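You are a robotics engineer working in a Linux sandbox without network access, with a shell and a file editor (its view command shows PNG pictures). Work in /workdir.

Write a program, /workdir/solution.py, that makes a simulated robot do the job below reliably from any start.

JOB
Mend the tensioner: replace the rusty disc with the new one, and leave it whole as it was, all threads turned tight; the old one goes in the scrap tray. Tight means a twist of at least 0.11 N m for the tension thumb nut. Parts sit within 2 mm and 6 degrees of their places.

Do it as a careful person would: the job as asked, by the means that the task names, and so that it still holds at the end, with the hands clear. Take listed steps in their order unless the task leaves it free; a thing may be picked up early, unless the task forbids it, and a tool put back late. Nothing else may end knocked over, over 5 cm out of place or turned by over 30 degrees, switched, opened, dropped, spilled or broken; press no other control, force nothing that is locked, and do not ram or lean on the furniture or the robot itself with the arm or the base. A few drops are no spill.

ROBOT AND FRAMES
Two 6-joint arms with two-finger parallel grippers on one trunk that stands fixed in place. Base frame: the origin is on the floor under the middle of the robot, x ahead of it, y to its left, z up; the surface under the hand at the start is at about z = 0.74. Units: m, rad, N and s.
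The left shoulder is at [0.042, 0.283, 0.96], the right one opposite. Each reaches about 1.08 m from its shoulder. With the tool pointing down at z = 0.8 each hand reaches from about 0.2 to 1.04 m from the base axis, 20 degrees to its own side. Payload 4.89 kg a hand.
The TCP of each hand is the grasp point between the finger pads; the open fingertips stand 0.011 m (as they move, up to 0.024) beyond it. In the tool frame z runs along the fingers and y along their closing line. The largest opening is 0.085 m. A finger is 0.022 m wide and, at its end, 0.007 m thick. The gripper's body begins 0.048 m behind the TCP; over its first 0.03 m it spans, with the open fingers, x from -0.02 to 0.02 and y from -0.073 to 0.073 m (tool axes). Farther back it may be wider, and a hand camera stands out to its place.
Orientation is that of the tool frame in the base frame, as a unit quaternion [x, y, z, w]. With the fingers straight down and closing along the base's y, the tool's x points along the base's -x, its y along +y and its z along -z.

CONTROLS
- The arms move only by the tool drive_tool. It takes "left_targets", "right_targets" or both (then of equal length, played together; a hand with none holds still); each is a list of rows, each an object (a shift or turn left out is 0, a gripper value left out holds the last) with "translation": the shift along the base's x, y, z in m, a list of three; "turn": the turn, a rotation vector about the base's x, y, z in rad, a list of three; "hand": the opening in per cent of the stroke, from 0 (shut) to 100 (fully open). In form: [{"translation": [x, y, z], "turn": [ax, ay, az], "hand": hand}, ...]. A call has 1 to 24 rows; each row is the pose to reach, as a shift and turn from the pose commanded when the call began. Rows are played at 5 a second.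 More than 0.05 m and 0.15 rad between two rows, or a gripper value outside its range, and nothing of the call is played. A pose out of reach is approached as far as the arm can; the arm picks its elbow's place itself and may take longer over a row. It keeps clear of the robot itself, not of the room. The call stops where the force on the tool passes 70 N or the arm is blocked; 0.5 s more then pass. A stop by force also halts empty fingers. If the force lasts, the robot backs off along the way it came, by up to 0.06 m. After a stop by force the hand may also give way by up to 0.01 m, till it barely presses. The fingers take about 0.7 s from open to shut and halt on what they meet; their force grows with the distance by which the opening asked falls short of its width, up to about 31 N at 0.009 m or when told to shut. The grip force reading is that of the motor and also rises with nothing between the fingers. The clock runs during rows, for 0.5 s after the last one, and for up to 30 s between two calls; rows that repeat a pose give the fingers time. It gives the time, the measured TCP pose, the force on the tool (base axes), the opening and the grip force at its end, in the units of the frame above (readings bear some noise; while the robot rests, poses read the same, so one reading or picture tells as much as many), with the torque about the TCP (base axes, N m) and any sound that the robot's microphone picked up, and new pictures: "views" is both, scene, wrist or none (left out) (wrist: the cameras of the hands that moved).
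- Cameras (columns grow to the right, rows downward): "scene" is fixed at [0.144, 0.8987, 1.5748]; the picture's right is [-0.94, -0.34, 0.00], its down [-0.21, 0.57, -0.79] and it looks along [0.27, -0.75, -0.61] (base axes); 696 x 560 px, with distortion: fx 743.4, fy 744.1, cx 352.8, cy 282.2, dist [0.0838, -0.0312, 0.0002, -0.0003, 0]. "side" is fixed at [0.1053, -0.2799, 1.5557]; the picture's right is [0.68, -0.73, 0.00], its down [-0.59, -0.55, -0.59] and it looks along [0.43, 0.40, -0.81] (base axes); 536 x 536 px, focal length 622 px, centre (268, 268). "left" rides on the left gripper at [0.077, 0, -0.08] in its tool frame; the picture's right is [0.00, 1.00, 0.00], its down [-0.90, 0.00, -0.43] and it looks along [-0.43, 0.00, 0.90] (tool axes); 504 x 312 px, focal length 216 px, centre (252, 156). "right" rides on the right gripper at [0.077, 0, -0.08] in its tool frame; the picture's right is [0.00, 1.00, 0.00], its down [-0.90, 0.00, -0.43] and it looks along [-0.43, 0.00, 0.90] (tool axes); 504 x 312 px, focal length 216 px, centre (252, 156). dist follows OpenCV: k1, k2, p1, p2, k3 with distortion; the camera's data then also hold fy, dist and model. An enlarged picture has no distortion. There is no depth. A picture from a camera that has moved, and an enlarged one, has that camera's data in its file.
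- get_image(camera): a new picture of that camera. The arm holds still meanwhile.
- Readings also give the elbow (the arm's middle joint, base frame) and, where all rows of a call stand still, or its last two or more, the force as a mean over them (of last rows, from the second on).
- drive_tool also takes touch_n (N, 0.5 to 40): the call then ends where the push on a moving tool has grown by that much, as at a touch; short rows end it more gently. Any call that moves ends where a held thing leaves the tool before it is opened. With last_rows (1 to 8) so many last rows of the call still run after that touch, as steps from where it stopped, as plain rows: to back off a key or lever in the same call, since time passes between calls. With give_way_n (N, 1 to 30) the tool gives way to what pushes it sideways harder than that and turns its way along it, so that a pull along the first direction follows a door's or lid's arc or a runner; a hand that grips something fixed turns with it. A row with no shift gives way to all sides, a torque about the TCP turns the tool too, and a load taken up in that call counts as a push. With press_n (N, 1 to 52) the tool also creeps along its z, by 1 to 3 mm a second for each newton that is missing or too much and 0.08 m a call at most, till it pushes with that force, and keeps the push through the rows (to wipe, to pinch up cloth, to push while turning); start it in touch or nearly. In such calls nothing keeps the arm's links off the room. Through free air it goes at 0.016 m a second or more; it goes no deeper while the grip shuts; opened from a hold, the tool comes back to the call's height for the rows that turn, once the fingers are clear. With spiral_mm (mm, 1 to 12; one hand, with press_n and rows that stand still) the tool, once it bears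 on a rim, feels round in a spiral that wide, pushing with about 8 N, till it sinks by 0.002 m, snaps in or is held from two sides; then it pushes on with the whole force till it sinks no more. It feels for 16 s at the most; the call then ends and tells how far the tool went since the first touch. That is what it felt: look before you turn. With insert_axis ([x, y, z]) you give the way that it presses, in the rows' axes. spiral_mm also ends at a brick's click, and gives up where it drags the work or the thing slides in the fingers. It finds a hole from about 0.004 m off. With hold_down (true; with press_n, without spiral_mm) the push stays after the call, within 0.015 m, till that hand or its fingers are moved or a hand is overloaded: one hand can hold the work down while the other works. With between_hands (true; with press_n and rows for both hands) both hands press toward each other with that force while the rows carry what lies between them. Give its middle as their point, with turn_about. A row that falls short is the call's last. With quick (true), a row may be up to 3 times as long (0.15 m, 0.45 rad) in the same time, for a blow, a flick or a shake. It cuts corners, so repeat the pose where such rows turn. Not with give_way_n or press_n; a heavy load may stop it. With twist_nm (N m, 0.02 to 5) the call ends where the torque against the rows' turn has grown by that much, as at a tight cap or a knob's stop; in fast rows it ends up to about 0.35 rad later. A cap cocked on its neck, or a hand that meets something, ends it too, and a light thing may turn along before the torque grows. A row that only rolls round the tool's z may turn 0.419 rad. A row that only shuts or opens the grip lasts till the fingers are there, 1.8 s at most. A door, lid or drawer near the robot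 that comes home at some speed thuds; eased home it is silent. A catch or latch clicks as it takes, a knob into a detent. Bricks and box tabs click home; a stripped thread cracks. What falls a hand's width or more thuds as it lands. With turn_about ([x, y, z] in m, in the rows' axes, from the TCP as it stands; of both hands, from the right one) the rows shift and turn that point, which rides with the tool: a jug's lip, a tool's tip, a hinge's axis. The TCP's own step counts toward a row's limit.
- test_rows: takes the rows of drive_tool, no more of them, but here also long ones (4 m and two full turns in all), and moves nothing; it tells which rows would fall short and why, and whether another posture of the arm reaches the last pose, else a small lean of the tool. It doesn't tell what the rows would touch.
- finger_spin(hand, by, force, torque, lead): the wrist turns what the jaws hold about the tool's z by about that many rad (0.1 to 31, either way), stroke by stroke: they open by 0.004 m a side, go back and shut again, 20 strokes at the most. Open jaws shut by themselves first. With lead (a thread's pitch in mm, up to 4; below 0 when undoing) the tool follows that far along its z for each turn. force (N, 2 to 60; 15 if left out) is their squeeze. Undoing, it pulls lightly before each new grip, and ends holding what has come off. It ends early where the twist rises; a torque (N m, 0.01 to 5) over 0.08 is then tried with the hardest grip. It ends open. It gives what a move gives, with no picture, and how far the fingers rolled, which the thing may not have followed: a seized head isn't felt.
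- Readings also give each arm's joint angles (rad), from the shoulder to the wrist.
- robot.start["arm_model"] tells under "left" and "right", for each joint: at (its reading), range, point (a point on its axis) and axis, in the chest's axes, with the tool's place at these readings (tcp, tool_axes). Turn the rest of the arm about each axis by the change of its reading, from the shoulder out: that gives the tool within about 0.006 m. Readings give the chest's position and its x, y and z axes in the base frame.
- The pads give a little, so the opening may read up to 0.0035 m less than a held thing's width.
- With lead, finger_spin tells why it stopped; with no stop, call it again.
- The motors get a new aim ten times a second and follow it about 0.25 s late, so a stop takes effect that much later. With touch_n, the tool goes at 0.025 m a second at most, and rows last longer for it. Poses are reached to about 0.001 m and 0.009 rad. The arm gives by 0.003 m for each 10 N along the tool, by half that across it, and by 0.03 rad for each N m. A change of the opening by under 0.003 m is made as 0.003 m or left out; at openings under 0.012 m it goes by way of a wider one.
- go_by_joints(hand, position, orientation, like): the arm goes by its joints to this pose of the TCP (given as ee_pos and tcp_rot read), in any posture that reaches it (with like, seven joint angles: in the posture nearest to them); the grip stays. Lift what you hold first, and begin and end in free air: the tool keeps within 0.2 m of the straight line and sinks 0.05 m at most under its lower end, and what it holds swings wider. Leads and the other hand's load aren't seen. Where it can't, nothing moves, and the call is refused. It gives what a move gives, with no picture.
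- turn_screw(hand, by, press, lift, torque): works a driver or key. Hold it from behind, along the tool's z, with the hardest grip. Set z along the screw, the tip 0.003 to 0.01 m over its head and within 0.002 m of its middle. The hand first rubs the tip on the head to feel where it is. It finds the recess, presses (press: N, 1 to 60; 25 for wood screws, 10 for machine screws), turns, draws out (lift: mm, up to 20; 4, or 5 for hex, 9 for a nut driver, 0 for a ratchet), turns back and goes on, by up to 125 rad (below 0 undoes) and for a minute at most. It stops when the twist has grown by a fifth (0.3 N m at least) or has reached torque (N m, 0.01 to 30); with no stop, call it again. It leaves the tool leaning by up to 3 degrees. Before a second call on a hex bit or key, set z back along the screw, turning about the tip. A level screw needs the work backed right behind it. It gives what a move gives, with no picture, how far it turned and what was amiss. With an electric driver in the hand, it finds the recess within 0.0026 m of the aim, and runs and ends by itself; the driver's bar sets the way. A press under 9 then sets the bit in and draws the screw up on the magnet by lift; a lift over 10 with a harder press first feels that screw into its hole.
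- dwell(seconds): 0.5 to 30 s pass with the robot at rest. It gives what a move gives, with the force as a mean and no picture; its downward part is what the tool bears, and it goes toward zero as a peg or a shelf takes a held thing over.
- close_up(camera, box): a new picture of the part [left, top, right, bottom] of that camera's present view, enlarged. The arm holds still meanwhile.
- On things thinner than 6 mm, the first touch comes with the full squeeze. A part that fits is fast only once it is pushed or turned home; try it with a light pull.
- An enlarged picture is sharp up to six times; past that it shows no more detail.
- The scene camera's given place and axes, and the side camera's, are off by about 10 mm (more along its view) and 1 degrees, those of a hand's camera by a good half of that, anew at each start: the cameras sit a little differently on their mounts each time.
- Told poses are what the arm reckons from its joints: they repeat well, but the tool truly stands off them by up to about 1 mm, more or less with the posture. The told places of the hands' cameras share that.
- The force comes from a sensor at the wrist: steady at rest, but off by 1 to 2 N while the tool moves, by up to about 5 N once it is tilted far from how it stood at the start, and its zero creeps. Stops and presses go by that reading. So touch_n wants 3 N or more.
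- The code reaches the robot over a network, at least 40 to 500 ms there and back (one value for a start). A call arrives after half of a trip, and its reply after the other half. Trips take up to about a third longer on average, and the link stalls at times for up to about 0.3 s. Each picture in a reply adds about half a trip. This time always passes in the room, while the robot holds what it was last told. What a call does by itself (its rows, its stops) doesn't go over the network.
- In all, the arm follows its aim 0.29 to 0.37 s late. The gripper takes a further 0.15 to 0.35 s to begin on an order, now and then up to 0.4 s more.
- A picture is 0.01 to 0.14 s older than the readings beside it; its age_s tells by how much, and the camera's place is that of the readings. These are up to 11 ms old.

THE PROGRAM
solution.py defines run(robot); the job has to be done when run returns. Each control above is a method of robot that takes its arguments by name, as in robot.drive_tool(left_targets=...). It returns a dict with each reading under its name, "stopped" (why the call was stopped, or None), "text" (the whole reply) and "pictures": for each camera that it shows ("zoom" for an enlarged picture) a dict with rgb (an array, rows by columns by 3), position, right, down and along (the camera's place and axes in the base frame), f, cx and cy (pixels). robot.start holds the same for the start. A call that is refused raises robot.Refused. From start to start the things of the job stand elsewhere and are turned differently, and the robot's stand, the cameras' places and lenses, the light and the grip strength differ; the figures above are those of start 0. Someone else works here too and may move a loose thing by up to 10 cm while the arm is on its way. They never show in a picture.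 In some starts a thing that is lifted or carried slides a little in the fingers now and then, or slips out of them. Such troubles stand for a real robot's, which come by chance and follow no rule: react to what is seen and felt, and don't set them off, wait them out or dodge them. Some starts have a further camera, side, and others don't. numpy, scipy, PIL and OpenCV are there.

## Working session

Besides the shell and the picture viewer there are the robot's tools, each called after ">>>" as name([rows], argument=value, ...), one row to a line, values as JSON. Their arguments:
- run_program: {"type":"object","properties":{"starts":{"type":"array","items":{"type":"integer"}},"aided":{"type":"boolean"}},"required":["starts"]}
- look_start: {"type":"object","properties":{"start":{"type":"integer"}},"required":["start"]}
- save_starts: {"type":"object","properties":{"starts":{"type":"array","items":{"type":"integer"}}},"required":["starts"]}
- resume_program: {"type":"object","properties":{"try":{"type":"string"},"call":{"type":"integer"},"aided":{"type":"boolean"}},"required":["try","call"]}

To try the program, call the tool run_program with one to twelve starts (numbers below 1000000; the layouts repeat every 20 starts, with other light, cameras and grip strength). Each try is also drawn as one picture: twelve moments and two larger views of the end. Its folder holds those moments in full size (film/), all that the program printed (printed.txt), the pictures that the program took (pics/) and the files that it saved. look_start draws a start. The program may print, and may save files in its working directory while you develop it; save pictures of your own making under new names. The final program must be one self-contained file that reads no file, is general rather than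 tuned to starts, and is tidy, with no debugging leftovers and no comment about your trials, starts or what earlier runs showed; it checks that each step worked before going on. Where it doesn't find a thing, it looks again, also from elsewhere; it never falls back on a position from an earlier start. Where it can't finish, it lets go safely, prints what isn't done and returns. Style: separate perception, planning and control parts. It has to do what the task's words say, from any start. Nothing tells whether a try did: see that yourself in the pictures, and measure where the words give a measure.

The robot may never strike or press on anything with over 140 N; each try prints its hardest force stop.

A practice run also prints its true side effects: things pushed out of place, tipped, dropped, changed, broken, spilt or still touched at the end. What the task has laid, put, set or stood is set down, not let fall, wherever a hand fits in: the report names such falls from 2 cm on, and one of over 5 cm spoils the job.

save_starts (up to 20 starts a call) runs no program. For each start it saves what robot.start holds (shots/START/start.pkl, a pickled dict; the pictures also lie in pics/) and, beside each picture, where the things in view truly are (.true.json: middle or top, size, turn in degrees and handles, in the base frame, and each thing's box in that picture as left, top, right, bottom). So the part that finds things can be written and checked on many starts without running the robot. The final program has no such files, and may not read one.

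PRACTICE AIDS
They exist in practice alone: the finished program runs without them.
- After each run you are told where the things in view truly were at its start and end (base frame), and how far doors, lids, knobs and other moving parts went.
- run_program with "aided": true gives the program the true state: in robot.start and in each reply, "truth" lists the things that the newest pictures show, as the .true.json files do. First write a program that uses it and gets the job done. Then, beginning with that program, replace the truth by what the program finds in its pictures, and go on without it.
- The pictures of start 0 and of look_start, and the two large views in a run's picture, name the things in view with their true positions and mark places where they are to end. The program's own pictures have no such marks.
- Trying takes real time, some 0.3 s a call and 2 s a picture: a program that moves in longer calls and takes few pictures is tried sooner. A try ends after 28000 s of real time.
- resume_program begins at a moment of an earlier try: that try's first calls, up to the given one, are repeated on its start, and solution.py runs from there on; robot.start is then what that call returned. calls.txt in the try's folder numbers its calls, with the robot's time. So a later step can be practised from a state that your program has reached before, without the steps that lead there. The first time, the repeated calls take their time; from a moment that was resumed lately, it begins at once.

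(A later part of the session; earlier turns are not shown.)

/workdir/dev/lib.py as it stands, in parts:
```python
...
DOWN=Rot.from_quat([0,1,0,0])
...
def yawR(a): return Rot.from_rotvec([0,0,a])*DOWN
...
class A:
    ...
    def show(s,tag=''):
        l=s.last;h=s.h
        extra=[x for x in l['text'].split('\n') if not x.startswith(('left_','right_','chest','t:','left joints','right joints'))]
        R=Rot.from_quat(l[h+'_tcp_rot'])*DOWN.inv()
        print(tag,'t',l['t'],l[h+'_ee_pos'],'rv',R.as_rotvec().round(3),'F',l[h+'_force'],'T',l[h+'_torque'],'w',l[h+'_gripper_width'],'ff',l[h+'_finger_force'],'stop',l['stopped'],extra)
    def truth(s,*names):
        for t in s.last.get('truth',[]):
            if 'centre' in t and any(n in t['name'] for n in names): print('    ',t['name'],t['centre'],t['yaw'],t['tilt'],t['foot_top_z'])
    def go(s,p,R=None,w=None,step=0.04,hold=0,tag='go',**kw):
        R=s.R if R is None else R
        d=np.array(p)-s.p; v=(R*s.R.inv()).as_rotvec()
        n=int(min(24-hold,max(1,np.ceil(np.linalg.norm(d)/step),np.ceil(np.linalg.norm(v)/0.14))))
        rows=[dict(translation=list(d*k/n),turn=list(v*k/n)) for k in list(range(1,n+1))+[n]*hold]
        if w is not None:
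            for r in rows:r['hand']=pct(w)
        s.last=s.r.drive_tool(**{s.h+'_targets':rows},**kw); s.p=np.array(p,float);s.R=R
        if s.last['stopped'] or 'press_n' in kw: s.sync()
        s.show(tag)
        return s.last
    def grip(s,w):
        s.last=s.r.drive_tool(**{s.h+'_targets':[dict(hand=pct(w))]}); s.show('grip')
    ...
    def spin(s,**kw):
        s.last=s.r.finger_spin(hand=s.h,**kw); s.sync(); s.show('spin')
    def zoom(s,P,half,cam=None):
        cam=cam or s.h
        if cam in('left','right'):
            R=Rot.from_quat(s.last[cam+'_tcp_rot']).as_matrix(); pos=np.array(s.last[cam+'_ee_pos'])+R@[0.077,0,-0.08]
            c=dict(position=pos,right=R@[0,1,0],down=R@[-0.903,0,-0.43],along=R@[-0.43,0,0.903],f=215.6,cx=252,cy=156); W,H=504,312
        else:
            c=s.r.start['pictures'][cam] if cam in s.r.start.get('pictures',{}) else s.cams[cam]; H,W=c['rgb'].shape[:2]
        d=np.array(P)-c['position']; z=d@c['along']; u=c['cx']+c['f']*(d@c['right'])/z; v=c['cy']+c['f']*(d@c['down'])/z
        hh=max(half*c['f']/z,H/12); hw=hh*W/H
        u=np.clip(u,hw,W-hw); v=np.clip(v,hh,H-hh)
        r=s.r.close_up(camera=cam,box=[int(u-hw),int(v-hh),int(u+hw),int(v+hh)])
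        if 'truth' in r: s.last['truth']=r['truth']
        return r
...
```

View /workdir/dev/m1.png

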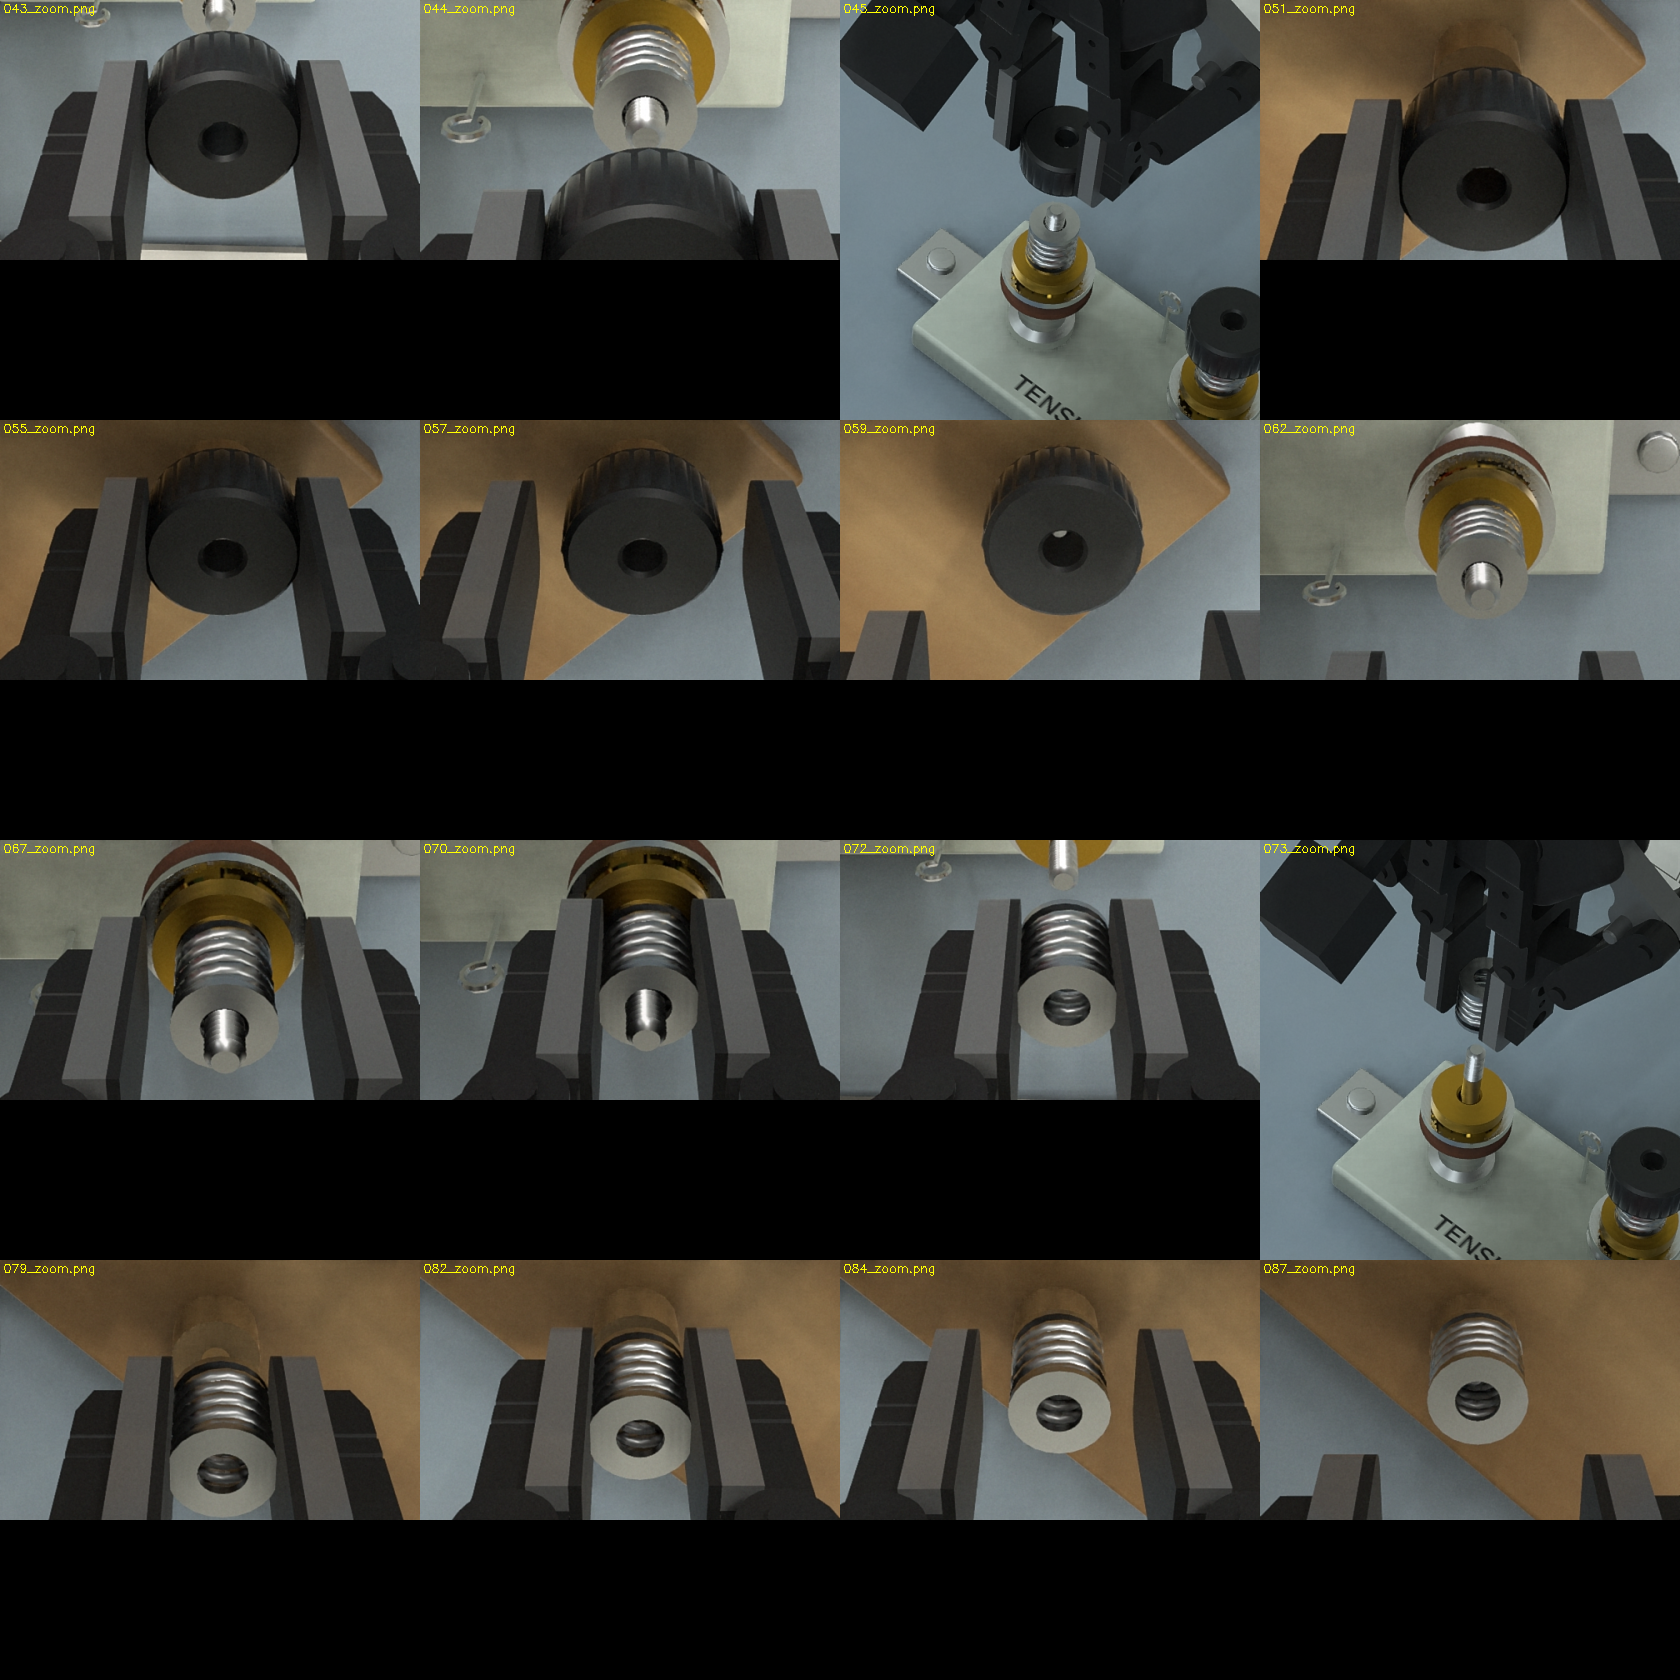

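View /workdir/dev/m2.png

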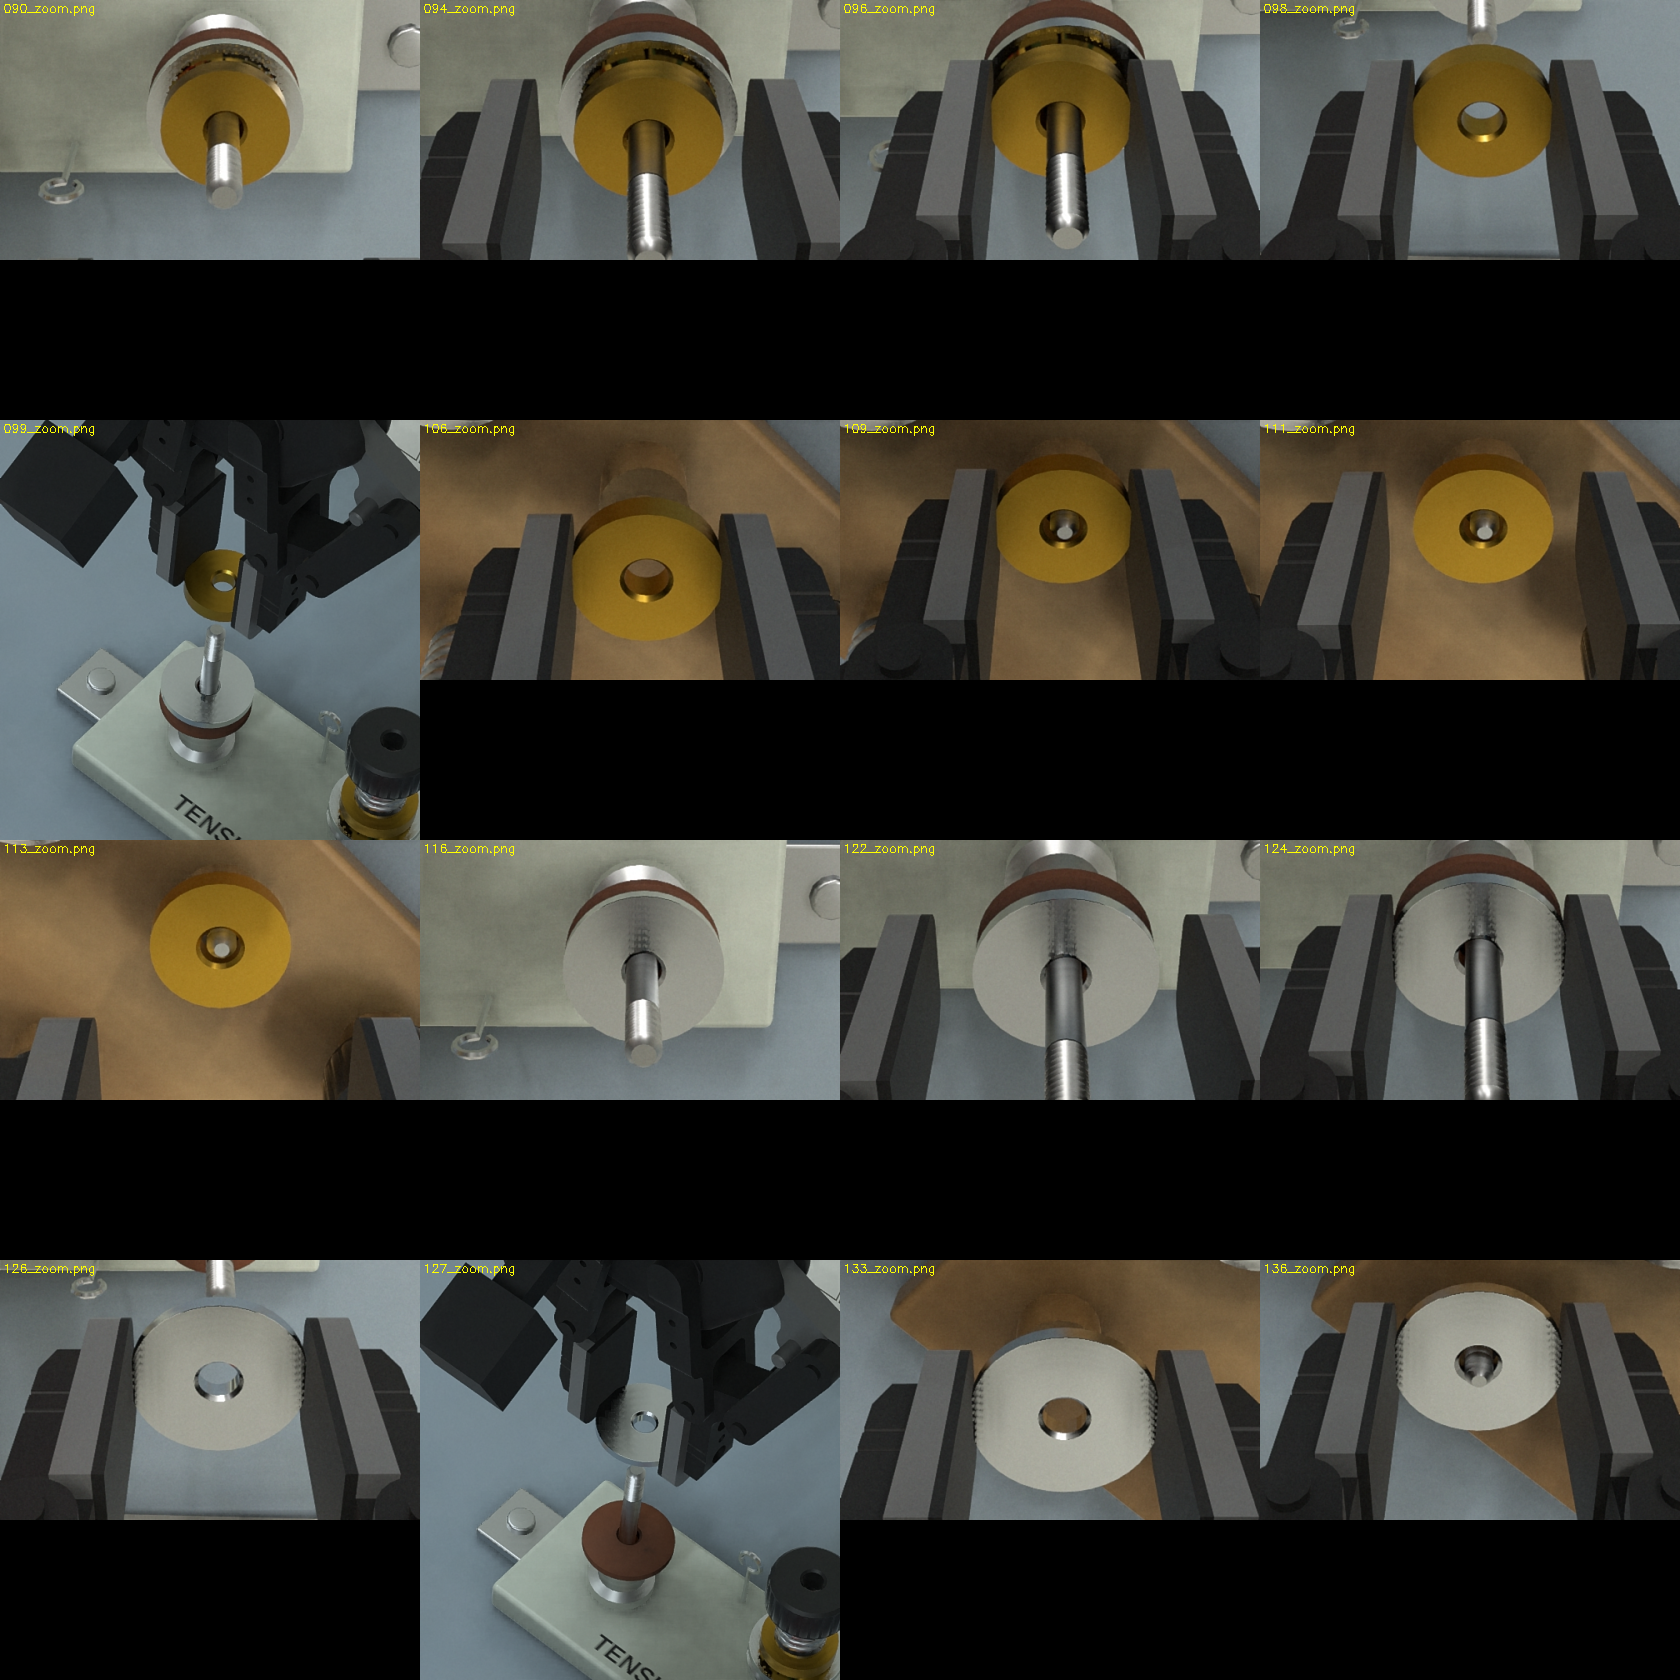

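View /workdir/dev/m3.png

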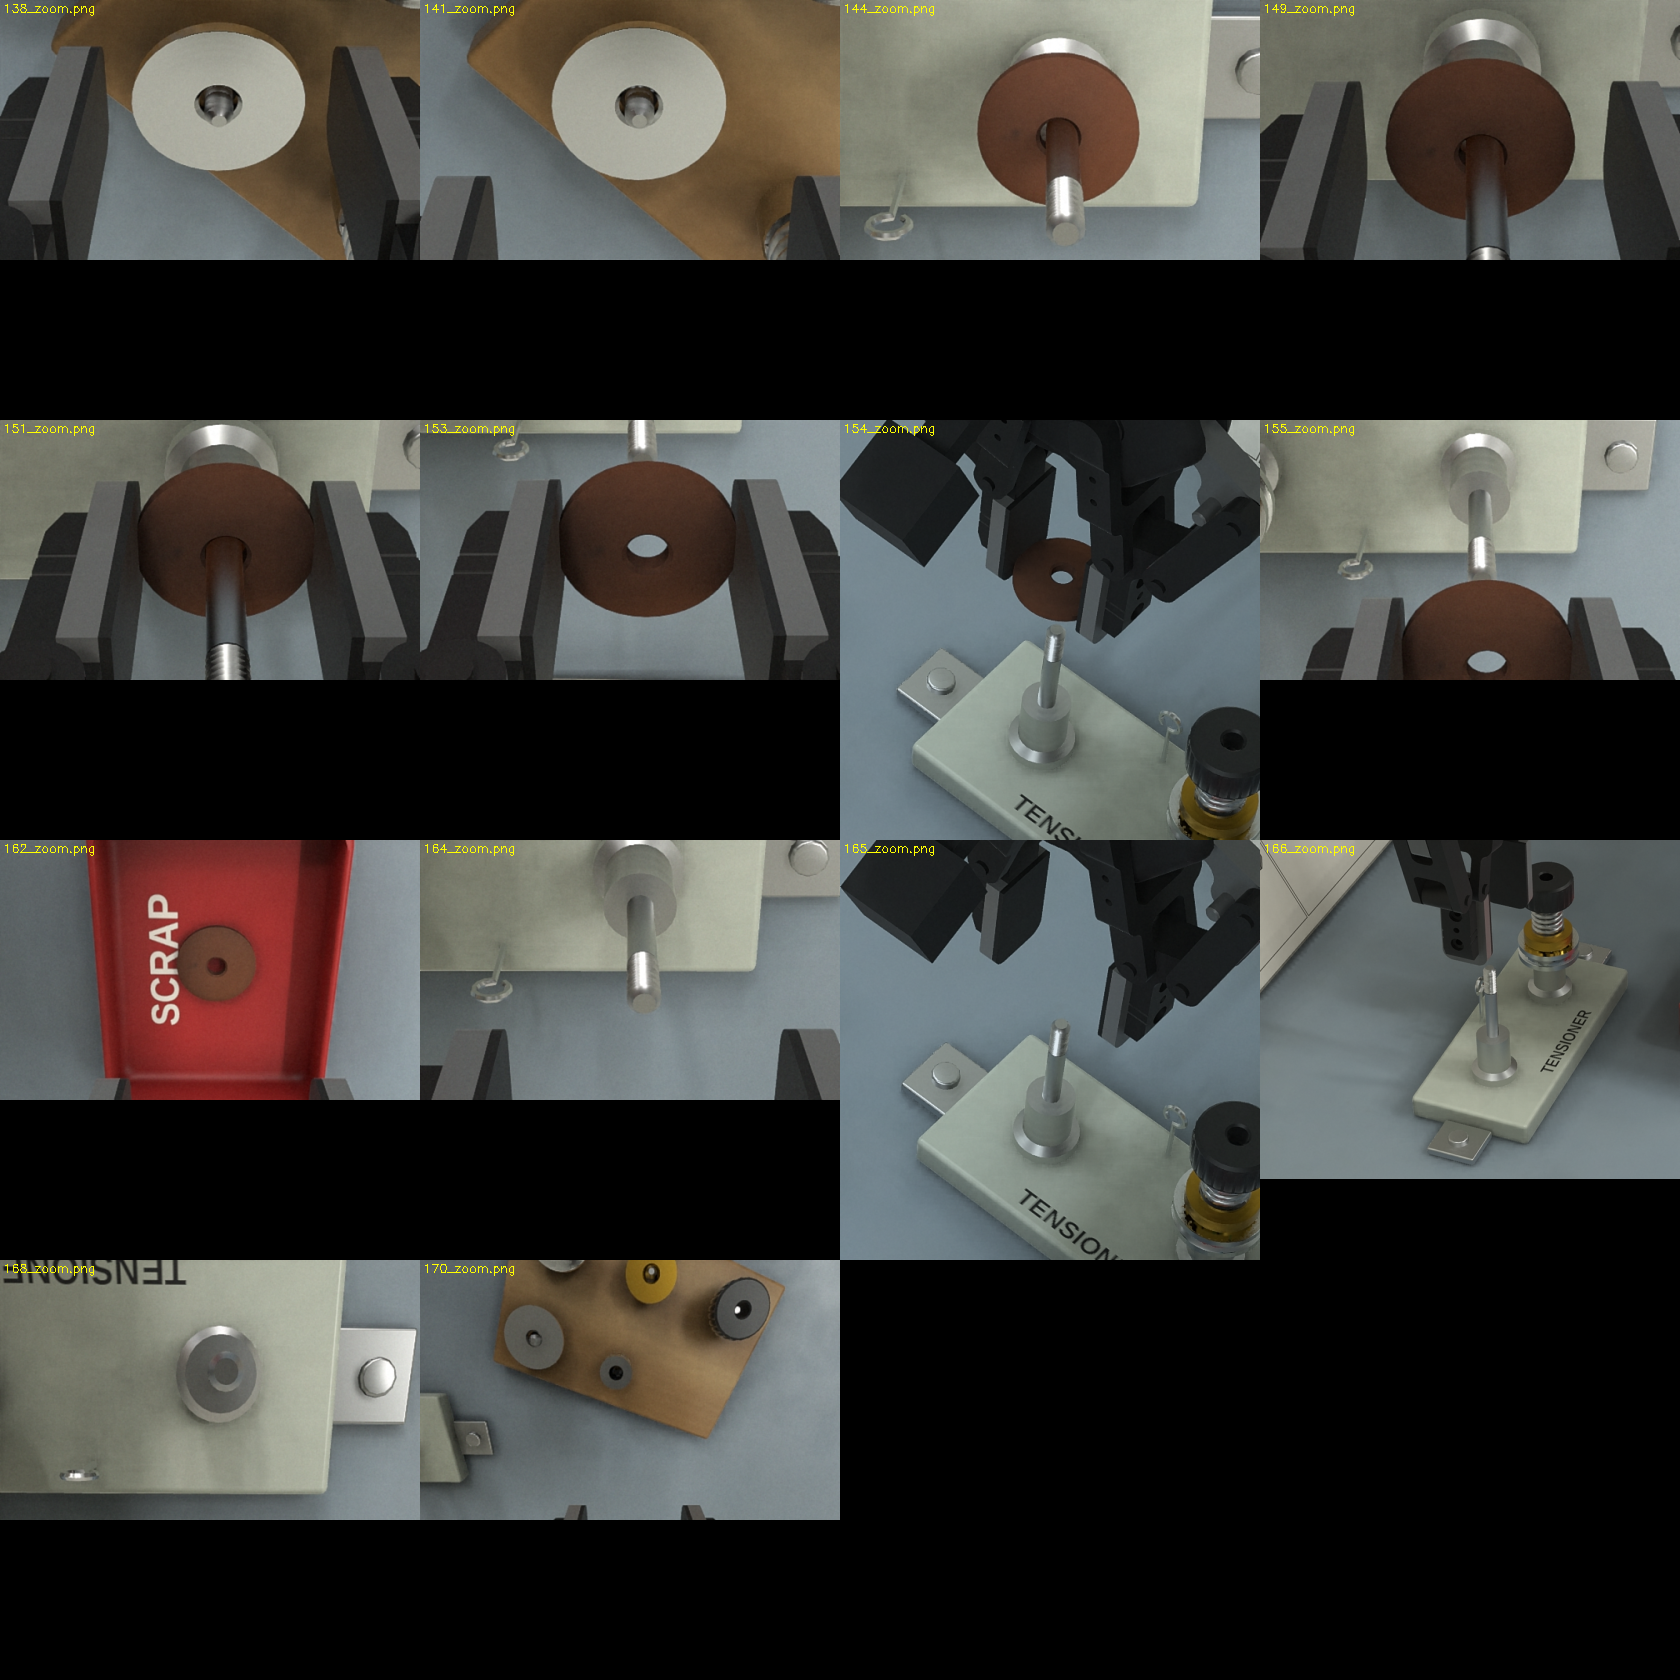

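```bash
cd /workdir; python3 - <<'E'
s=open('dev/lib.py').read()
s=s.replace("""'stop',l['stopped'],extra)""","""(l['stopped'] or '')[:70],[e[:150] for e in extra if not e.startswith('stopped')])""")
s=s.replace("""        s.show(tag)
        return""","""        if kw or tag!='go': s.show(tag)
        return""")
s=s.replace("print(tag,'t',l['t'],l[h+'_ee_pos'],'rv',R.as_rotvec().round(3)","print(tag,'t',l['t'],l[h+'_ee_pos'],'yaw',R.as_rotvec().round(2)[2]")
open('dev/lib.py','w').write(s)
E
cat > solution.py <<'E'
import sys,time; sys.path.insert(0,'/workdir/dev')
from lib import *
def run(robot):
    t0=time.time()
    a=A(robot,'left'); 
    a.cams=pickle.load(open('/workdir/shots/0/start.pkl','rb'))['pictures']
    S=np.array([0.565,0.014,0]); th=np.radians(-110)
    ex=np.array([np.cos(th),np.sin(th),0]);ey=np.array([-np.sin(th),np.cos(th),0])
    D=np.array([0.458,0.1297,0]); B=D-0.046*ex+0.023*ey
    pegs=[np.array([x,y,0]) for x,y in((0.4892,0.2153),(0.5168,0.1556),(0.474,0.1724),(0.5015,0.1128))]+[D]
    Z=lambda z:np.array([0,0,z]); T=0.0232
    RP=yawR(th+np.pi/2+np.pi/4)
    def held(): a.zoom(a.p-Z(0.018),0.022)
    def fetch(i,tip,w):
        a.go(pegs[i]+Z(0.86),RP,w=w+0.01); a.go(pegs[i]+Z(0.762+tip+T),hold=1); a.grip(0); a.go(pegs[i]+Z(0.86)); 
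    def put(tip,seat,off,w):
        a.go(S+Z(0.86),DOWN); a.go(S+off+Z(0.816+tip+T+0.004),hold=1,tag='above'); held()
        a.go(S+off+Z(seat+tip+T-0.004),step=0.004,touch_n=4); print('   bottom z',a.p[2]-tip-T)
        if w:
            a.grip(w+0.008); a.go(S+Z(0.86)); a.zoom(S+Z(seat),0.02)
    fetch(4,-0.004,0.03); put(-0.004,0.776,[0.0012,0,0],0.03)
    fetch(3,0.0,0.03); put(0.0005,0.7805,[-0.0012,0,0],0.03)
    fetch(2,0.001,0.024); put(0.001,0.785,[0,0.0012,0],0.024)
    fetch(1,0.002,0.016); put(0.002,0.791,[0,0,0],0.016)
    fetch(0,-0.002,0.026); put(-0.002,0.812,[0,0,0],0)
    held(); a.truth('nut','spring','washer','disc')
    for k in range(5):
        t1=time.time()
        a.spin(by=25,lead=1,force=20,torque=0.16); print('real',time.time()-t1)
        held(); a.truth('nut')
        if a.last['stopped']: break
    print('real',time.time()-t0)
E
```

```text
(no output)
```

>>> resume_program(try="004_start0", call=123, aided=true)

```text
start 0: the program ran to its end; ended at 380 s after 55 calls; force stops 3, the hardest at 81 N; side effects: none; picture: runs/005_start0/film.png
truly, at the start (base frame, m): disc middle [0.458, 0.129, 0.764], turned -110.0 degrees; disc middle [0.565, 0.014, 0.783], turned -90.0 degrees; release washer middle [0.565, 0.014, 0.788], turned -90.0 degrees; tension spring middle [0.565, 0.014, 0.8], turned -90.0 degrees; disc middle [0.565, -0.054, 0.778], turned -90.0 degrees; disc middle [0.565, -0.054, 0.783], turned -90.0 degrees; release washer middle [0.565, -0.054, 0.788], turned -90.0 degrees; tension spring middle [0.565, -0.054, 0.8], turned -90.0 degrees; tension thumb nut middle [0.565, 0.014, 0.816], turned -90.0 degrees; tension thumb nut middle [0.565, -0.054, 0.816], turned -90.0 degrees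; rusty disc middle [0.565, 0.014, 0.778], turned -90.0 degrees; scrap tray top [0.442, -0.093, 0.744], turned 179.0 degrees; peg block middle [0.496, 0.164, 0.755], turned -110.0 degrees; scrap tray middle [0.442, -0.093, 0.751], turned 179.0 degrees; eyelet anvil middle [0.51, -0.335, 0.76], turned -90.0 degrees; die spring middle [0.605, -0.365, 0.762], turned -90.0 degrees
truly, at the end (base frame, m): disc middle [0.565, 0.014, 0.783], turned -140.0 degrees; disc middle [0.553, 0.142, 0.755], turned -94.0 degrees; release washer middle [0.653, 0.114, 0.743], turned -3.0 degrees; tension spring middle [0.624, 0.004, 0.748], turned -76.0 degrees; disc middle [0.565, -0.054, 0.778], turned -90.0 degrees; disc middle [0.565, -0.054, 0.783], turned -90.0 degrees; release washer middle [0.565, -0.054, 0.788], turned -90.0 degrees; tension spring middle [0.565, -0.054, 0.8], turned -90.0 degrees; tension thumb nut middle [0.663, 0.047, 0.747], turned -167.0 degrees; tension thumb nut middle [0.565, -0.054, 0.816], turned -90.0 degrees; rusty disc middle [0.565, 0.014, 0.778], turned -91.0 degrees; scrap tray top [0.442, -0.093, 0.744], turned 179.0 degrees; peg block middle [0.544, 0.11, 0.757], turned -154.0 degrees; scrap tray middle [0.442, -0.093, 0.751], turned 179.0 degrees; leaflet middle [0.803, 0.031, 0.873], turned -92.0 degrees; eyelet anvil middle [0.51, -0.415, 0.76], turned -90.0 degrees
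ool changed by as much ['stops so far: 3, the hardest at 81 N']
   bottom z 0.8151
grip t 354.4 [0.565, 0.0151, 0.8393] yaw 0.0 F [-0.3, 0.9, 0.1] T [-0.12, -0.06, -0.03] w 0.032 ff 0.0  ['stops so far: 3, the hardest at 81 N']
grip t 359.7 [0.5175, 0.1558, 0.787] yaw 0.43 F [-0.4, 0.8, 0.4] T [-0.11, -0.07, -0.02] w 0.0 ff 24.7  ['stops so far: 3, the hardest at 81 N']
above t 363.6 [0.5653, 0.0146, 0.8455] yaw -0.0 F [-0.3, 1.0, 0.3] T [-0.14, -0.06, -0.01] w 0.0 ff 24.9  ['stops so far: 3, the hardest at 81 N']
go t 365.1 [0.5652, 0.0144, 0.8391] yaw -0.0 F [-0.7, 0.9, 1.0] T [-0.15, -0.1, -0.02] w 0.0 ff 25.1 stopped in row 4 (left hand): the force on the tool changed by as much ['stops so far: 3, the hardest at 81 N']
   bottom z 0.8139
grip t 366.4 [0.5652, 0.0144, 0.8391] yaw -0.0 F [-0.9, 1.3, 0.1] T [-0.19, -0.14, -0.02] w 0.024 ff 0.0  ['stops so far: 3, the hardest at 81 N']
grip t 372.1 [0.4894, 0.2152, 0.7835] yaw 0.44 F [-0.3, 0.6, 0.8] T [-0.08, -0.06, -0.02] w 0.0 ff 25.4  ['stops so far: 3, the hardest at 81 N']
above t 376.5 [0.5651, 0.0136, 0.8411] yaw 0.0 F [0.2, 1.4, 0.3] T [-0.19, 0.0, -0.02] w 0.0 ff 24.7  ['stops so far: 3, the hardest at 81 N']
go t 377.7 [0.5651, 0.0136, 0.8392] yaw 0.0 F [-0.4, 1.1, 1.2] T [-0.14, -0.04, -0.02] w 0.0 ff 24.5 stopped in row 3 (left hand): the force on the tool changed by as much ['stops so far: 3, the hardest at 81 N']
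   bottom z 0.818
     disc [0.565, 0.014, 0.783] -140.0 0 [0.78, 0.785]
     disc [0.553, 0.142, 0.755] -94.0 3 [0.752, 0.758]
     release washer [0.653, 0.114, 0.743] -3.0 0 [0.74, 0.746]
     tension spring [0.624, 0.004, 0.748] -76.0 90 [0.737, 0.758]
     disc [0.565, -0.054, 0.778] -90.0 0 [0.776, 0.78]
     disc [0.565, -0.054, 0.783] -90.0 180 [0.78, 0.785]
     release washer [0.565, -0.054, 0.788] -90.0 0 [0.785, 0.791]
     tension spring [0.565, -0.054, 0.8] -90.0 0 [0.791, 0.809]
     tension thumb nut [0.663, 0.047, 0.747] -167.0 180 [0.74, 0.754]
     tension thumb nut [0.565, -0.054, 0.816] -90.0 0 [0.809, 0.823]
     rusty disc [0.565, 0.014, 0.778] -91.0 0 [0.776, 0.78]
spin t 380.1 [0.5651, 0.0136, 0.8392] yaw 0.0 F [-0.5, 0.7, 0.6] T [-0.1, -0.1, -0.02] w 0.0 ff 24.8 the jaws are shut, and hold nothing ['stops so far: 3, the hardest at 81 N', 'fingers rolled: 0.0', 'strokes: 0']
real 2.6844968795776367
     tension thumb nut [0.663, 0.047, 0.747] -167.0 180 [0.74, 0.754]
     tension thumb nut [0.565, -0.054, 0.816] -90.0 0 [0.809, 0.823]
real 90.59776592254639
```

```bash
cd /workdir; cut -c1-200 runs/005*/printed.txt | grep -v -- '-0.054' | head -32
```

```text
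grip t 322.8 [0.4601, 0.1303, 0.7812] yaw 0.44 F [-0.4, 0.6, 0.1] T [-0.09, -0.07, -0.01] w 0.0296 ff 30.7  ['stops so far: 3, the hardest at 81 N']
above t 327.4 [0.568, 0.0143, 0.8393] yaw 0.0 F [-0.7, 0.7, 0.2] T [-0.11, -0.11, 0.0] w 0.0296 ff 30.5  ['stops so far: 3, the hardest at 81 N']
go t 328.7 [0.568, 0.014, 0.8334] yaw 0.0 F [-0.7, 0.9, 0.5] T [-0.1, -0.09, -0.01] w 0.0292 ff 31.0 stopped in row 3 (left hand): the force on the tool changed by as much ['stops so far: 3, the harde
   bottom z 0.8142
grip t 330.0 [0.5681, 0.014, 0.8334] yaw 0.0 F [-0.6, 0.9, 0.4] T [-0.13, -0.1, -0.01] w 0.038 ff 0.0  ['stops so far: 3, the hardest at 81 N']
grip t 335.4 [0.5009, 0.1127, 0.7858] yaw 0.44 F [-0.7, 0.9, 0.4] T [-0.08, -0.09, -0.02] w 0.0048 ff 28.4  ['stops so far: 3, the hardest at 81 N']
above t 339.2 [0.5636, 0.0141, 0.8439] yaw -0.0 F [-0.5, 0.8, 0.5] T [-0.13, -0.08, -0.01] w 0.0 ff 17.2  ['stops so far: 3, the hardest at 81 N']
go t 340.6 [0.5634, 0.0139, 0.8393] yaw -0.0 F [-0.3, 0.6, 1.2] T [-0.1, -0.03, -0.02] w 0.0 ff 17.5 stopped in row 3 (left hand): the force on the tool changed by as much ['stops so far: 3, the harde
   bottom z 0.8156000000000001
grip t 342.1 [0.5634, 0.0139, 0.8393] yaw -0.0 F [0.0, 0.4, 0.0] T [-0.07, -0.02, -0.01] w 0.038 ff 0.0  ['stops so far: 3, the hardest at 81 N']
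grip t 347.6 [0.4743, 0.1723, 0.7859] yaw 0.43 F [-0.4, 0.4, 0.5] T [-0.06, -0.07, -0.01] w 0.0 ff 25.3  ['stops so far: 3, the hardest at 81 N']
above t 351.5 [0.5652, 0.0152, 0.8445] yaw 0.0 F [-0.2, -0.1, 0.4] T [0.01, -0.05, -0.01] w 0.0 ff 25.3  ['stops so far: 3, the hardest at 81 N']
go t 352.9 [0.565, 0.0151, 0.8393] yaw 0.0 F [-0.2, 0.4, 0.8] T [-0.07, -0.06, -0.02] w 0.0 ff 25.0 stopped in row 4 (left hand): the force on the tool changed by as much ['stops so far: 3, the hardes
   bottom z 0.8151
grip t 354.4 [0.565, 0.0151, 0.8393] yaw 0.0 F [-0.3, 0.9, 0.1] T [-0.12, -0.06, -0.03] w 0.032 ff 0.0  ['stops so far: 3, the hardest at 81 N']
grip t 359.7 [0.5175, 0.1558, 0.787] yaw 0.43 F [-0.4, 0.8, 0.4] T [-0.11, -0.07, -0.02] w 0.0 ff 24.7  ['stops so far: 3, the hardest at 81 N']
above t 363.6 [0.5653, 0.0146, 0.8455] yaw -0.0 F [-0.3, 1.0, 0.3] T [-0.14, -0.06, -0.01] w 0.0 ff 24.9  ['stops so far: 3, the hardest at 81 N']
go t 365.1 [0.5652, 0.0144, 0.8391] yaw -0.0 F [-0.7, 0.9, 1.0] T [-0.15, -0.1, -0.02] w 0.0 ff 25.1 stopped in row 4 (left hand): the force on the tool changed by as much ['stops so far: 3, the harde
   bottom z 0.8139
grip t 366.4 [0.5652, 0.0144, 0.8391] yaw -0.0 F [-0.9, 1.3, 0.1] T [-0.19, -0.14, -0.02] w 0.024 ff 0.0  ['stops so far: 3, the hardest at 81 N']
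grip t 372.1 [0.4894, 0.2152, 0.7835] yaw 0.44 F [-0.3, 0.6, 0.8] T [-0.08, -0.06, -0.02] w 0.0 ff 25.4  ['stops so far: 3, the hardest at 81 N']
above t 376.5 [0.5651, 0.0136, 0.8411] yaw 0.0 F [0.2, 1.4, 0.3] T [-0.19, 0.0, -0.02] w 0.0 ff 24.7  ['stops so far: 3, the hardest at 81 N']
go t 377.7 [0.5651, 0.0136, 0.8392] yaw 0.0 F [-0.4, 1.1, 1.2] T [-0.14, -0.04, -0.02] w 0.0 ff 24.5 stopped in row 3 (left hand): the force on the tool changed by as much ['stops so far: 3, the harde
   bottom z 0.818
     disc [0.565, 0.014, 0.783] -140.0 0 [0.78, 0.785]
     disc [0.553, 0.142, 0.755] -94.0 3 [0.752, 0.758]
     release washer [0.653, 0.114, 0.743] -3.0 0 [0.74, 0.746]
     tension spring [0.624, 0.004, 0.748] -76.0 90 [0.737, 0.758]
     tension thumb nut [0.663, 0.047, 0.747] -167.0 180 [0.74, 0.754]
     rusty disc [0.565, 0.014, 0.778] -91.0 0 [0.776, 0.78]
spin t 380.1 [0.5651, 0.0136, 0.8392] yaw 0.0 F [-0.5, 0.7, 0.6] T [-0.1, -0.1, -0.02] w 0.0 ff 24.8 the jaws are shut, and hold nothing ['stops so far: 3, the hardest at 81 N', 'fingers rolled: 0.0',
real 2.6844968795776367
```

```bash
cd /workdir; tail -2 runs/004_start0/calls.txt; sed -n 120,124p runs/004_start0/calls.txt
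```

```text
152 345.3 s drive_tool
153 345.4 s close_up
120 317.0 s dwell
121 317.1 s close_up
122 318.4 s drive_tool
123 318.4 s close_up
124 319.8 s drive_tool
```

>>> resume_program(try="004_start0", call=153, aided=true)

```text
start 0: the program ran to its end; ended at 406 s after 55 calls; force stops 0; side effects: none; picture: runs/006_start0/film.png
truly, at the start (base frame, m): disc middle [0.458, 0.129, 0.764], turned -110.0 degrees; disc middle [0.565, 0.014, 0.783], turned -90.0 degrees; release washer middle [0.565, 0.014, 0.788], turned -90.0 degrees; tension spring middle [0.565, 0.014, 0.8], turned -90.0 degrees; disc middle [0.565, -0.054, 0.778], turned -90.0 degrees; disc middle [0.565, -0.054, 0.783], turned -90.0 degrees; release washer middle [0.565, -0.054, 0.788], turned -90.0 degrees; tension spring middle [0.565, -0.054, 0.8], turned -90.0 degrees; tension thumb nut middle [0.565, 0.014, 0.816], turned -90.0 degrees; tension thumb nut middle [0.565, -0.054, 0.816], turned -90.0 degrees; rusty disc middle [0.565, 0.014, 0.778], turned -90.0 degrees; scrap tray top [0.442, -0.093, 0.744], turned 179.0 degrees; peg block middle [0.496, 0.164, 0.755], turned -110.0 degrees; scrap tray middle [0.442, -0.093, 0.751], turned 179.0 degrees; eyelet anvil middle [0.51, -0.335, 0.76], turned -90.0 degrees; die spring middle [0.605, -0.365, 0.762], turned -90.0 degrees
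truly, at the end (base frame, m): disc middle [0.565, 0.014, 0.783], turned -152.0 degrees; disc middle [0.531, 0.1, 0.768], turned -97.0 degrees; release washer middle [0.445, 0.188, 0.743], turned -99.0 degrees; tension spring middle [0.451, 0.168, 0.748], turned 124.0 degrees; disc middle [0.565, -0.054, 0.778], turned -90.0 degrees; disc middle [0.565, -0.054, 0.783], turned -90.0 degrees; release washer middle [0.565, -0.054, 0.788], turned -90.0 degrees; tension spring middle [0.565, -0.054, 0.8], turned -90.0 degrees; tension thumb nut middle [0.515, 0.164, 0.747], turned 155.0 degrees; tension thumb nut middle [0.565, -0.054, 0.816], turned -90.0 degrees; rusty disc middle [0.565, 0.014, 0.778], turned -91.0 degrees; scrap tray top [0.442, -0.093, 0.744], turned 179.0 degrees; peg block middle [0.547, 0.079, 0.763], turned -143.0 degrees; scrap tray middle [0.442, -0.093, 0.751], turned 179.0 degrees; leaflet middle [0.803, 0.031, 0.873], turned -92.0 degrees; eyelet anvil middle [0.51, -0.415, 0.76], turned -90.0 degrees
changed by as much ['stops so far: 3, the hardest at 81 N']
   bottom z 0.8148
grip t 380.4 [0.5638, 0.0159, 0.839] yaw 0.0 F [-0.7, 0.7, 0.1] T [-0.09, -0.1, -0.01] w 0.032 ff 0.0  ['stops so far: 3, the hardest at 81 N']
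grip t 385.5 [0.5166, 0.1559, 0.7878] yaw 0.43 F [-0.7, 0.9, 0.0] T [-0.11, -0.1, -0.02] w 0.0 ff 25.3  ['stops so far: 3, the hardest at 81 N']
above t 389.4 [0.5646, 0.0138, 0.8453] yaw 0.0 F [-0.3, 1.3, 0.4] T [-0.17, -0.06, -0.02] w 0.0 ff 24.5  ['stops so far: 3, the hardest at 81 N']
go t 391.0 [0.5646, 0.0138, 0.8393] yaw 0.0 F [-0.6, 0.7, 1.0] T [-0.11, -0.11, -0.01] w 0.0 ff 24.2 stopped in row 5 (left hand): the force on the tool changed by as much ['stops so far: 3, the hardest at 81 N']
   bottom z 0.8141
grip t 392.5 [0.5646, 0.0138, 0.8393] yaw -0.01 F [-0.6, 0.8, 0.3] T [-0.12, -0.11, -0.02] w 0.024 ff 0.0  ['stops so far: 3, the hardest at 81 N']
grip t 398.2 [0.4893, 0.2156, 0.7828] yaw 0.44 F [0.0, 0.8, 0.3] T [-0.12, -0.01, -0.03] w 0.0 ff 24.7  ['stops so far: 3, the hardest at 81 N']
above t 402.4 [0.5652, 0.0139, 0.8415] yaw -0.01 F [-0.5, 1.1, 0.0] T [-0.17, -0.08, 0.0] w 0.0 ff 24.8  ['stops so far: 3, the hardest at 81 N']
go t 403.7 [0.5651, 0.0141, 0.8394] yaw -0.01 F [0.0, 0.5, 1.1] T [-0.11, -0.03, -0.02] w 0.0 ff 24.7 stopped in row 3 (left hand): the force on the tool changed by as much ['stops so far: 3, the hardest at 81 N']
   bottom z 0.8182
     disc [0.565, 0.014, 0.783] -152.0 0 [0.78, 0.785]
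     disc [0.531, 0.1, 0.768] -97.0 169 [0.762, 0.774]
     release washer [0.445, 0.188, 0.743] -99.0 0 [0.74, 0.746]
     tension spring [0.451, 0.168, 0.748] 124.0 90 [0.74, 0.755]
     disc [0.565, -0.054, 0.778] -90.0 0 [0.776, 0.78]
     disc [0.565, -0.054, 0.783] -90.0 180 [0.78, 0.785]
     release washer [0.565, -0.054, 0.788] -90.0 0 [0.785, 0.791]
     tension spring [0.565, -0.054, 0.8] -90.0 0 [0.791, 0.809]
     tension thumb nut [0.515, 0.164, 0.747] 155.0 180 [0.74, 0.754]
     tension thumb nut [0.565, -0.054, 0.816] -90.0 0 [0.809, 0.823]
     rusty disc [0.565, 0.014, 0.778] -91.0 0 [0.776, 0.78]
spin t 406.0 [0.5651, 0.0141, 0.8394] yaw -0.01 F [-0.3, 0.3, 0.5] T [-0.06, -0.05, -0.01] w 0.0 ff 24.3 the jaws are shut, and hold nothing ['stops so far: 3, the hardest at 81 N', 'fingers rolled: 0.0', 'strokes: 0']
real 1.980912685394287
     tension thumb nut [0.515, 0.164, 0.747] 155.0 180 [0.74, 0.754]
     tension thumb nut [0.565, -0.054, 0.816] -90.0 0 [0.809, 0.823]
real 91.78697276115417
```

```bash
cd /workdir; cut -c1-200 runs/006*/printed.txt | grep -v -- '-0.054' | head -22
```

```text
grip t 349.9 [0.4578, 0.1305, 0.7811] yaw 0.44 F [-1.0, 1.1, 0.1] T [-0.16, -0.14, -0.01] w 0.0296 ff 30.7  ['stops so far: 3, the hardest at 81 N']
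above t 353.6 [0.5664, 0.0144, 0.8394] yaw 0.0 F [-0.4, 0.8, 0.0] T [-0.11, -0.06, -0.02] w 0.0296 ff 30.5  ['stops so far: 3, the hardest at 81 N']
go t 355.0 [0.5658, 0.0145, 0.8334] yaw 0.0 F [-1.4, 0.7, 1.0] T [-0.1, -0.07, -0.01] w 0.0296 ff 31.0 stopped in row 4 (left hand): the force on the tool changed by as much ['stops so far: 3, the har
   bottom z 0.8142
grip t 356.3 [0.5658, 0.0145, 0.8334] yaw 0.0 F [-0.6, 0.6, 0.5] T [-0.07, -0.11, -0.01] w 0.0384 ff 0.0  ['stops so far: 3, the hardest at 81 N']
grip t 361.8 [0.5018, 0.1129, 0.7859] yaw 0.43 F [-0.8, 0.6, 0.7] T [-0.04, -0.13, -0.02] w 0.0048 ff 28.4  ['stops so far: 3, the hardest at 81 N']
above t 365.5 [0.5654, 0.0129, 0.8617] yaw -0.01 F [-4.2, 2.9, 36.0] T [0.02, 0.09, -0.03] w 0.0048 ff 28.6  ['stops so far: 3, the hardest at 81 N']
go t 366.6 [0.5654, 0.0133, 0.8618] yaw -0.0 F [-0.3, 0.9, 1.6] T [-0.28, -0.11, -0.01] w 0.0048 ff 28.4 stopped in row 2 (left hand): the force on the tool changed by as much ['stops so far: 3, the h
   bottom z 0.8381000000000001
grip t 368.1 [0.564, 0.014, 0.8617] yaw -0.0 F [-0.3, 1.7, 2.6] T [-0.15, -0.09, -0.02] w 0.038 ff 0.1  ['stops so far: 3, the hardest at 81 N']
grip t 373.7 [0.4729, 0.1729, 0.7859] yaw 0.44 F [0.1, 0.9, 0.2] T [-0.13, -0.01, -0.01] w 0.0 ff 23.6  ['stops so far: 3, the hardest at 81 N']
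above t 377.6 [0.5641, 0.016, 0.8441] yaw 0.0 F [-0.5, 0.6, 0.2] T [-0.09, -0.09, -0.01] w 0.0 ff 22.6  ['stops so far: 3, the hardest at 81 N']
go t 378.9 [0.5638, 0.0159, 0.839] yaw 0.0 F [-0.6, 0.9, 1.4] T [-0.13, -0.06, -0.01] w 0.0 ff 23.1 stopped in row 3 (left hand): the force on the tool changed by as much ['stops so far: 3, the hardes
   bottom z 0.8148
grip t 380.4 [0.5638, 0.0159, 0.839] yaw 0.0 F [-0.7, 0.7, 0.1] T [-0.09, -0.1, -0.01] w 0.032 ff 0.0  ['stops so far: 3, the hardest at 81 N']
grip t 385.5 [0.5166, 0.1559, 0.7878] yaw 0.43 F [-0.7, 0.9, 0.0] T [-0.11, -0.1, -0.02] w 0.0 ff 25.3  ['stops so far: 3, the hardest at 81 N']
above t 389.4 [0.5646, 0.0138, 0.8453] yaw 0.0 F [-0.3, 1.3, 0.4] T [-0.17, -0.06, -0.02] w 0.0 ff 24.5  ['stops so far: 3, the hardest at 81 N']
go t 391.0 [0.5646, 0.0138, 0.8393] yaw 0.0 F [-0.6, 0.7, 1.0] T [-0.11, -0.11, -0.01] w 0.0 ff 24.2 stopped in row 5 (left hand): the force on the tool changed by as much ['stops so far: 3, the harde
   bottom z 0.8141
grip t 392.5 [0.5646, 0.0138, 0.8393] yaw -0.01 F [-0.6, 0.8, 0.3] T [-0.12, -0.11, -0.02] w 0.024 ff 0.0  ['stops so far: 3, the hardest at 81 N']
grip t 398.2 [0.4893, 0.2156, 0.7828] yaw 0.44 F [0.0, 0.8, 0.3] T [-0.12, -0.01, -0.03] w 0.0 ff 24.7  ['stops so far: 3, the hardest at 81 N']
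above t 402.4 [0.5652, 0.0139, 0.8415] yaw -0.01 F [-0.5, 1.1, 0.0] T [-0.17, -0.08, 0.0] w 0.0 ff 24.8  ['stops so far: 3, the hardest at 81 N']
```

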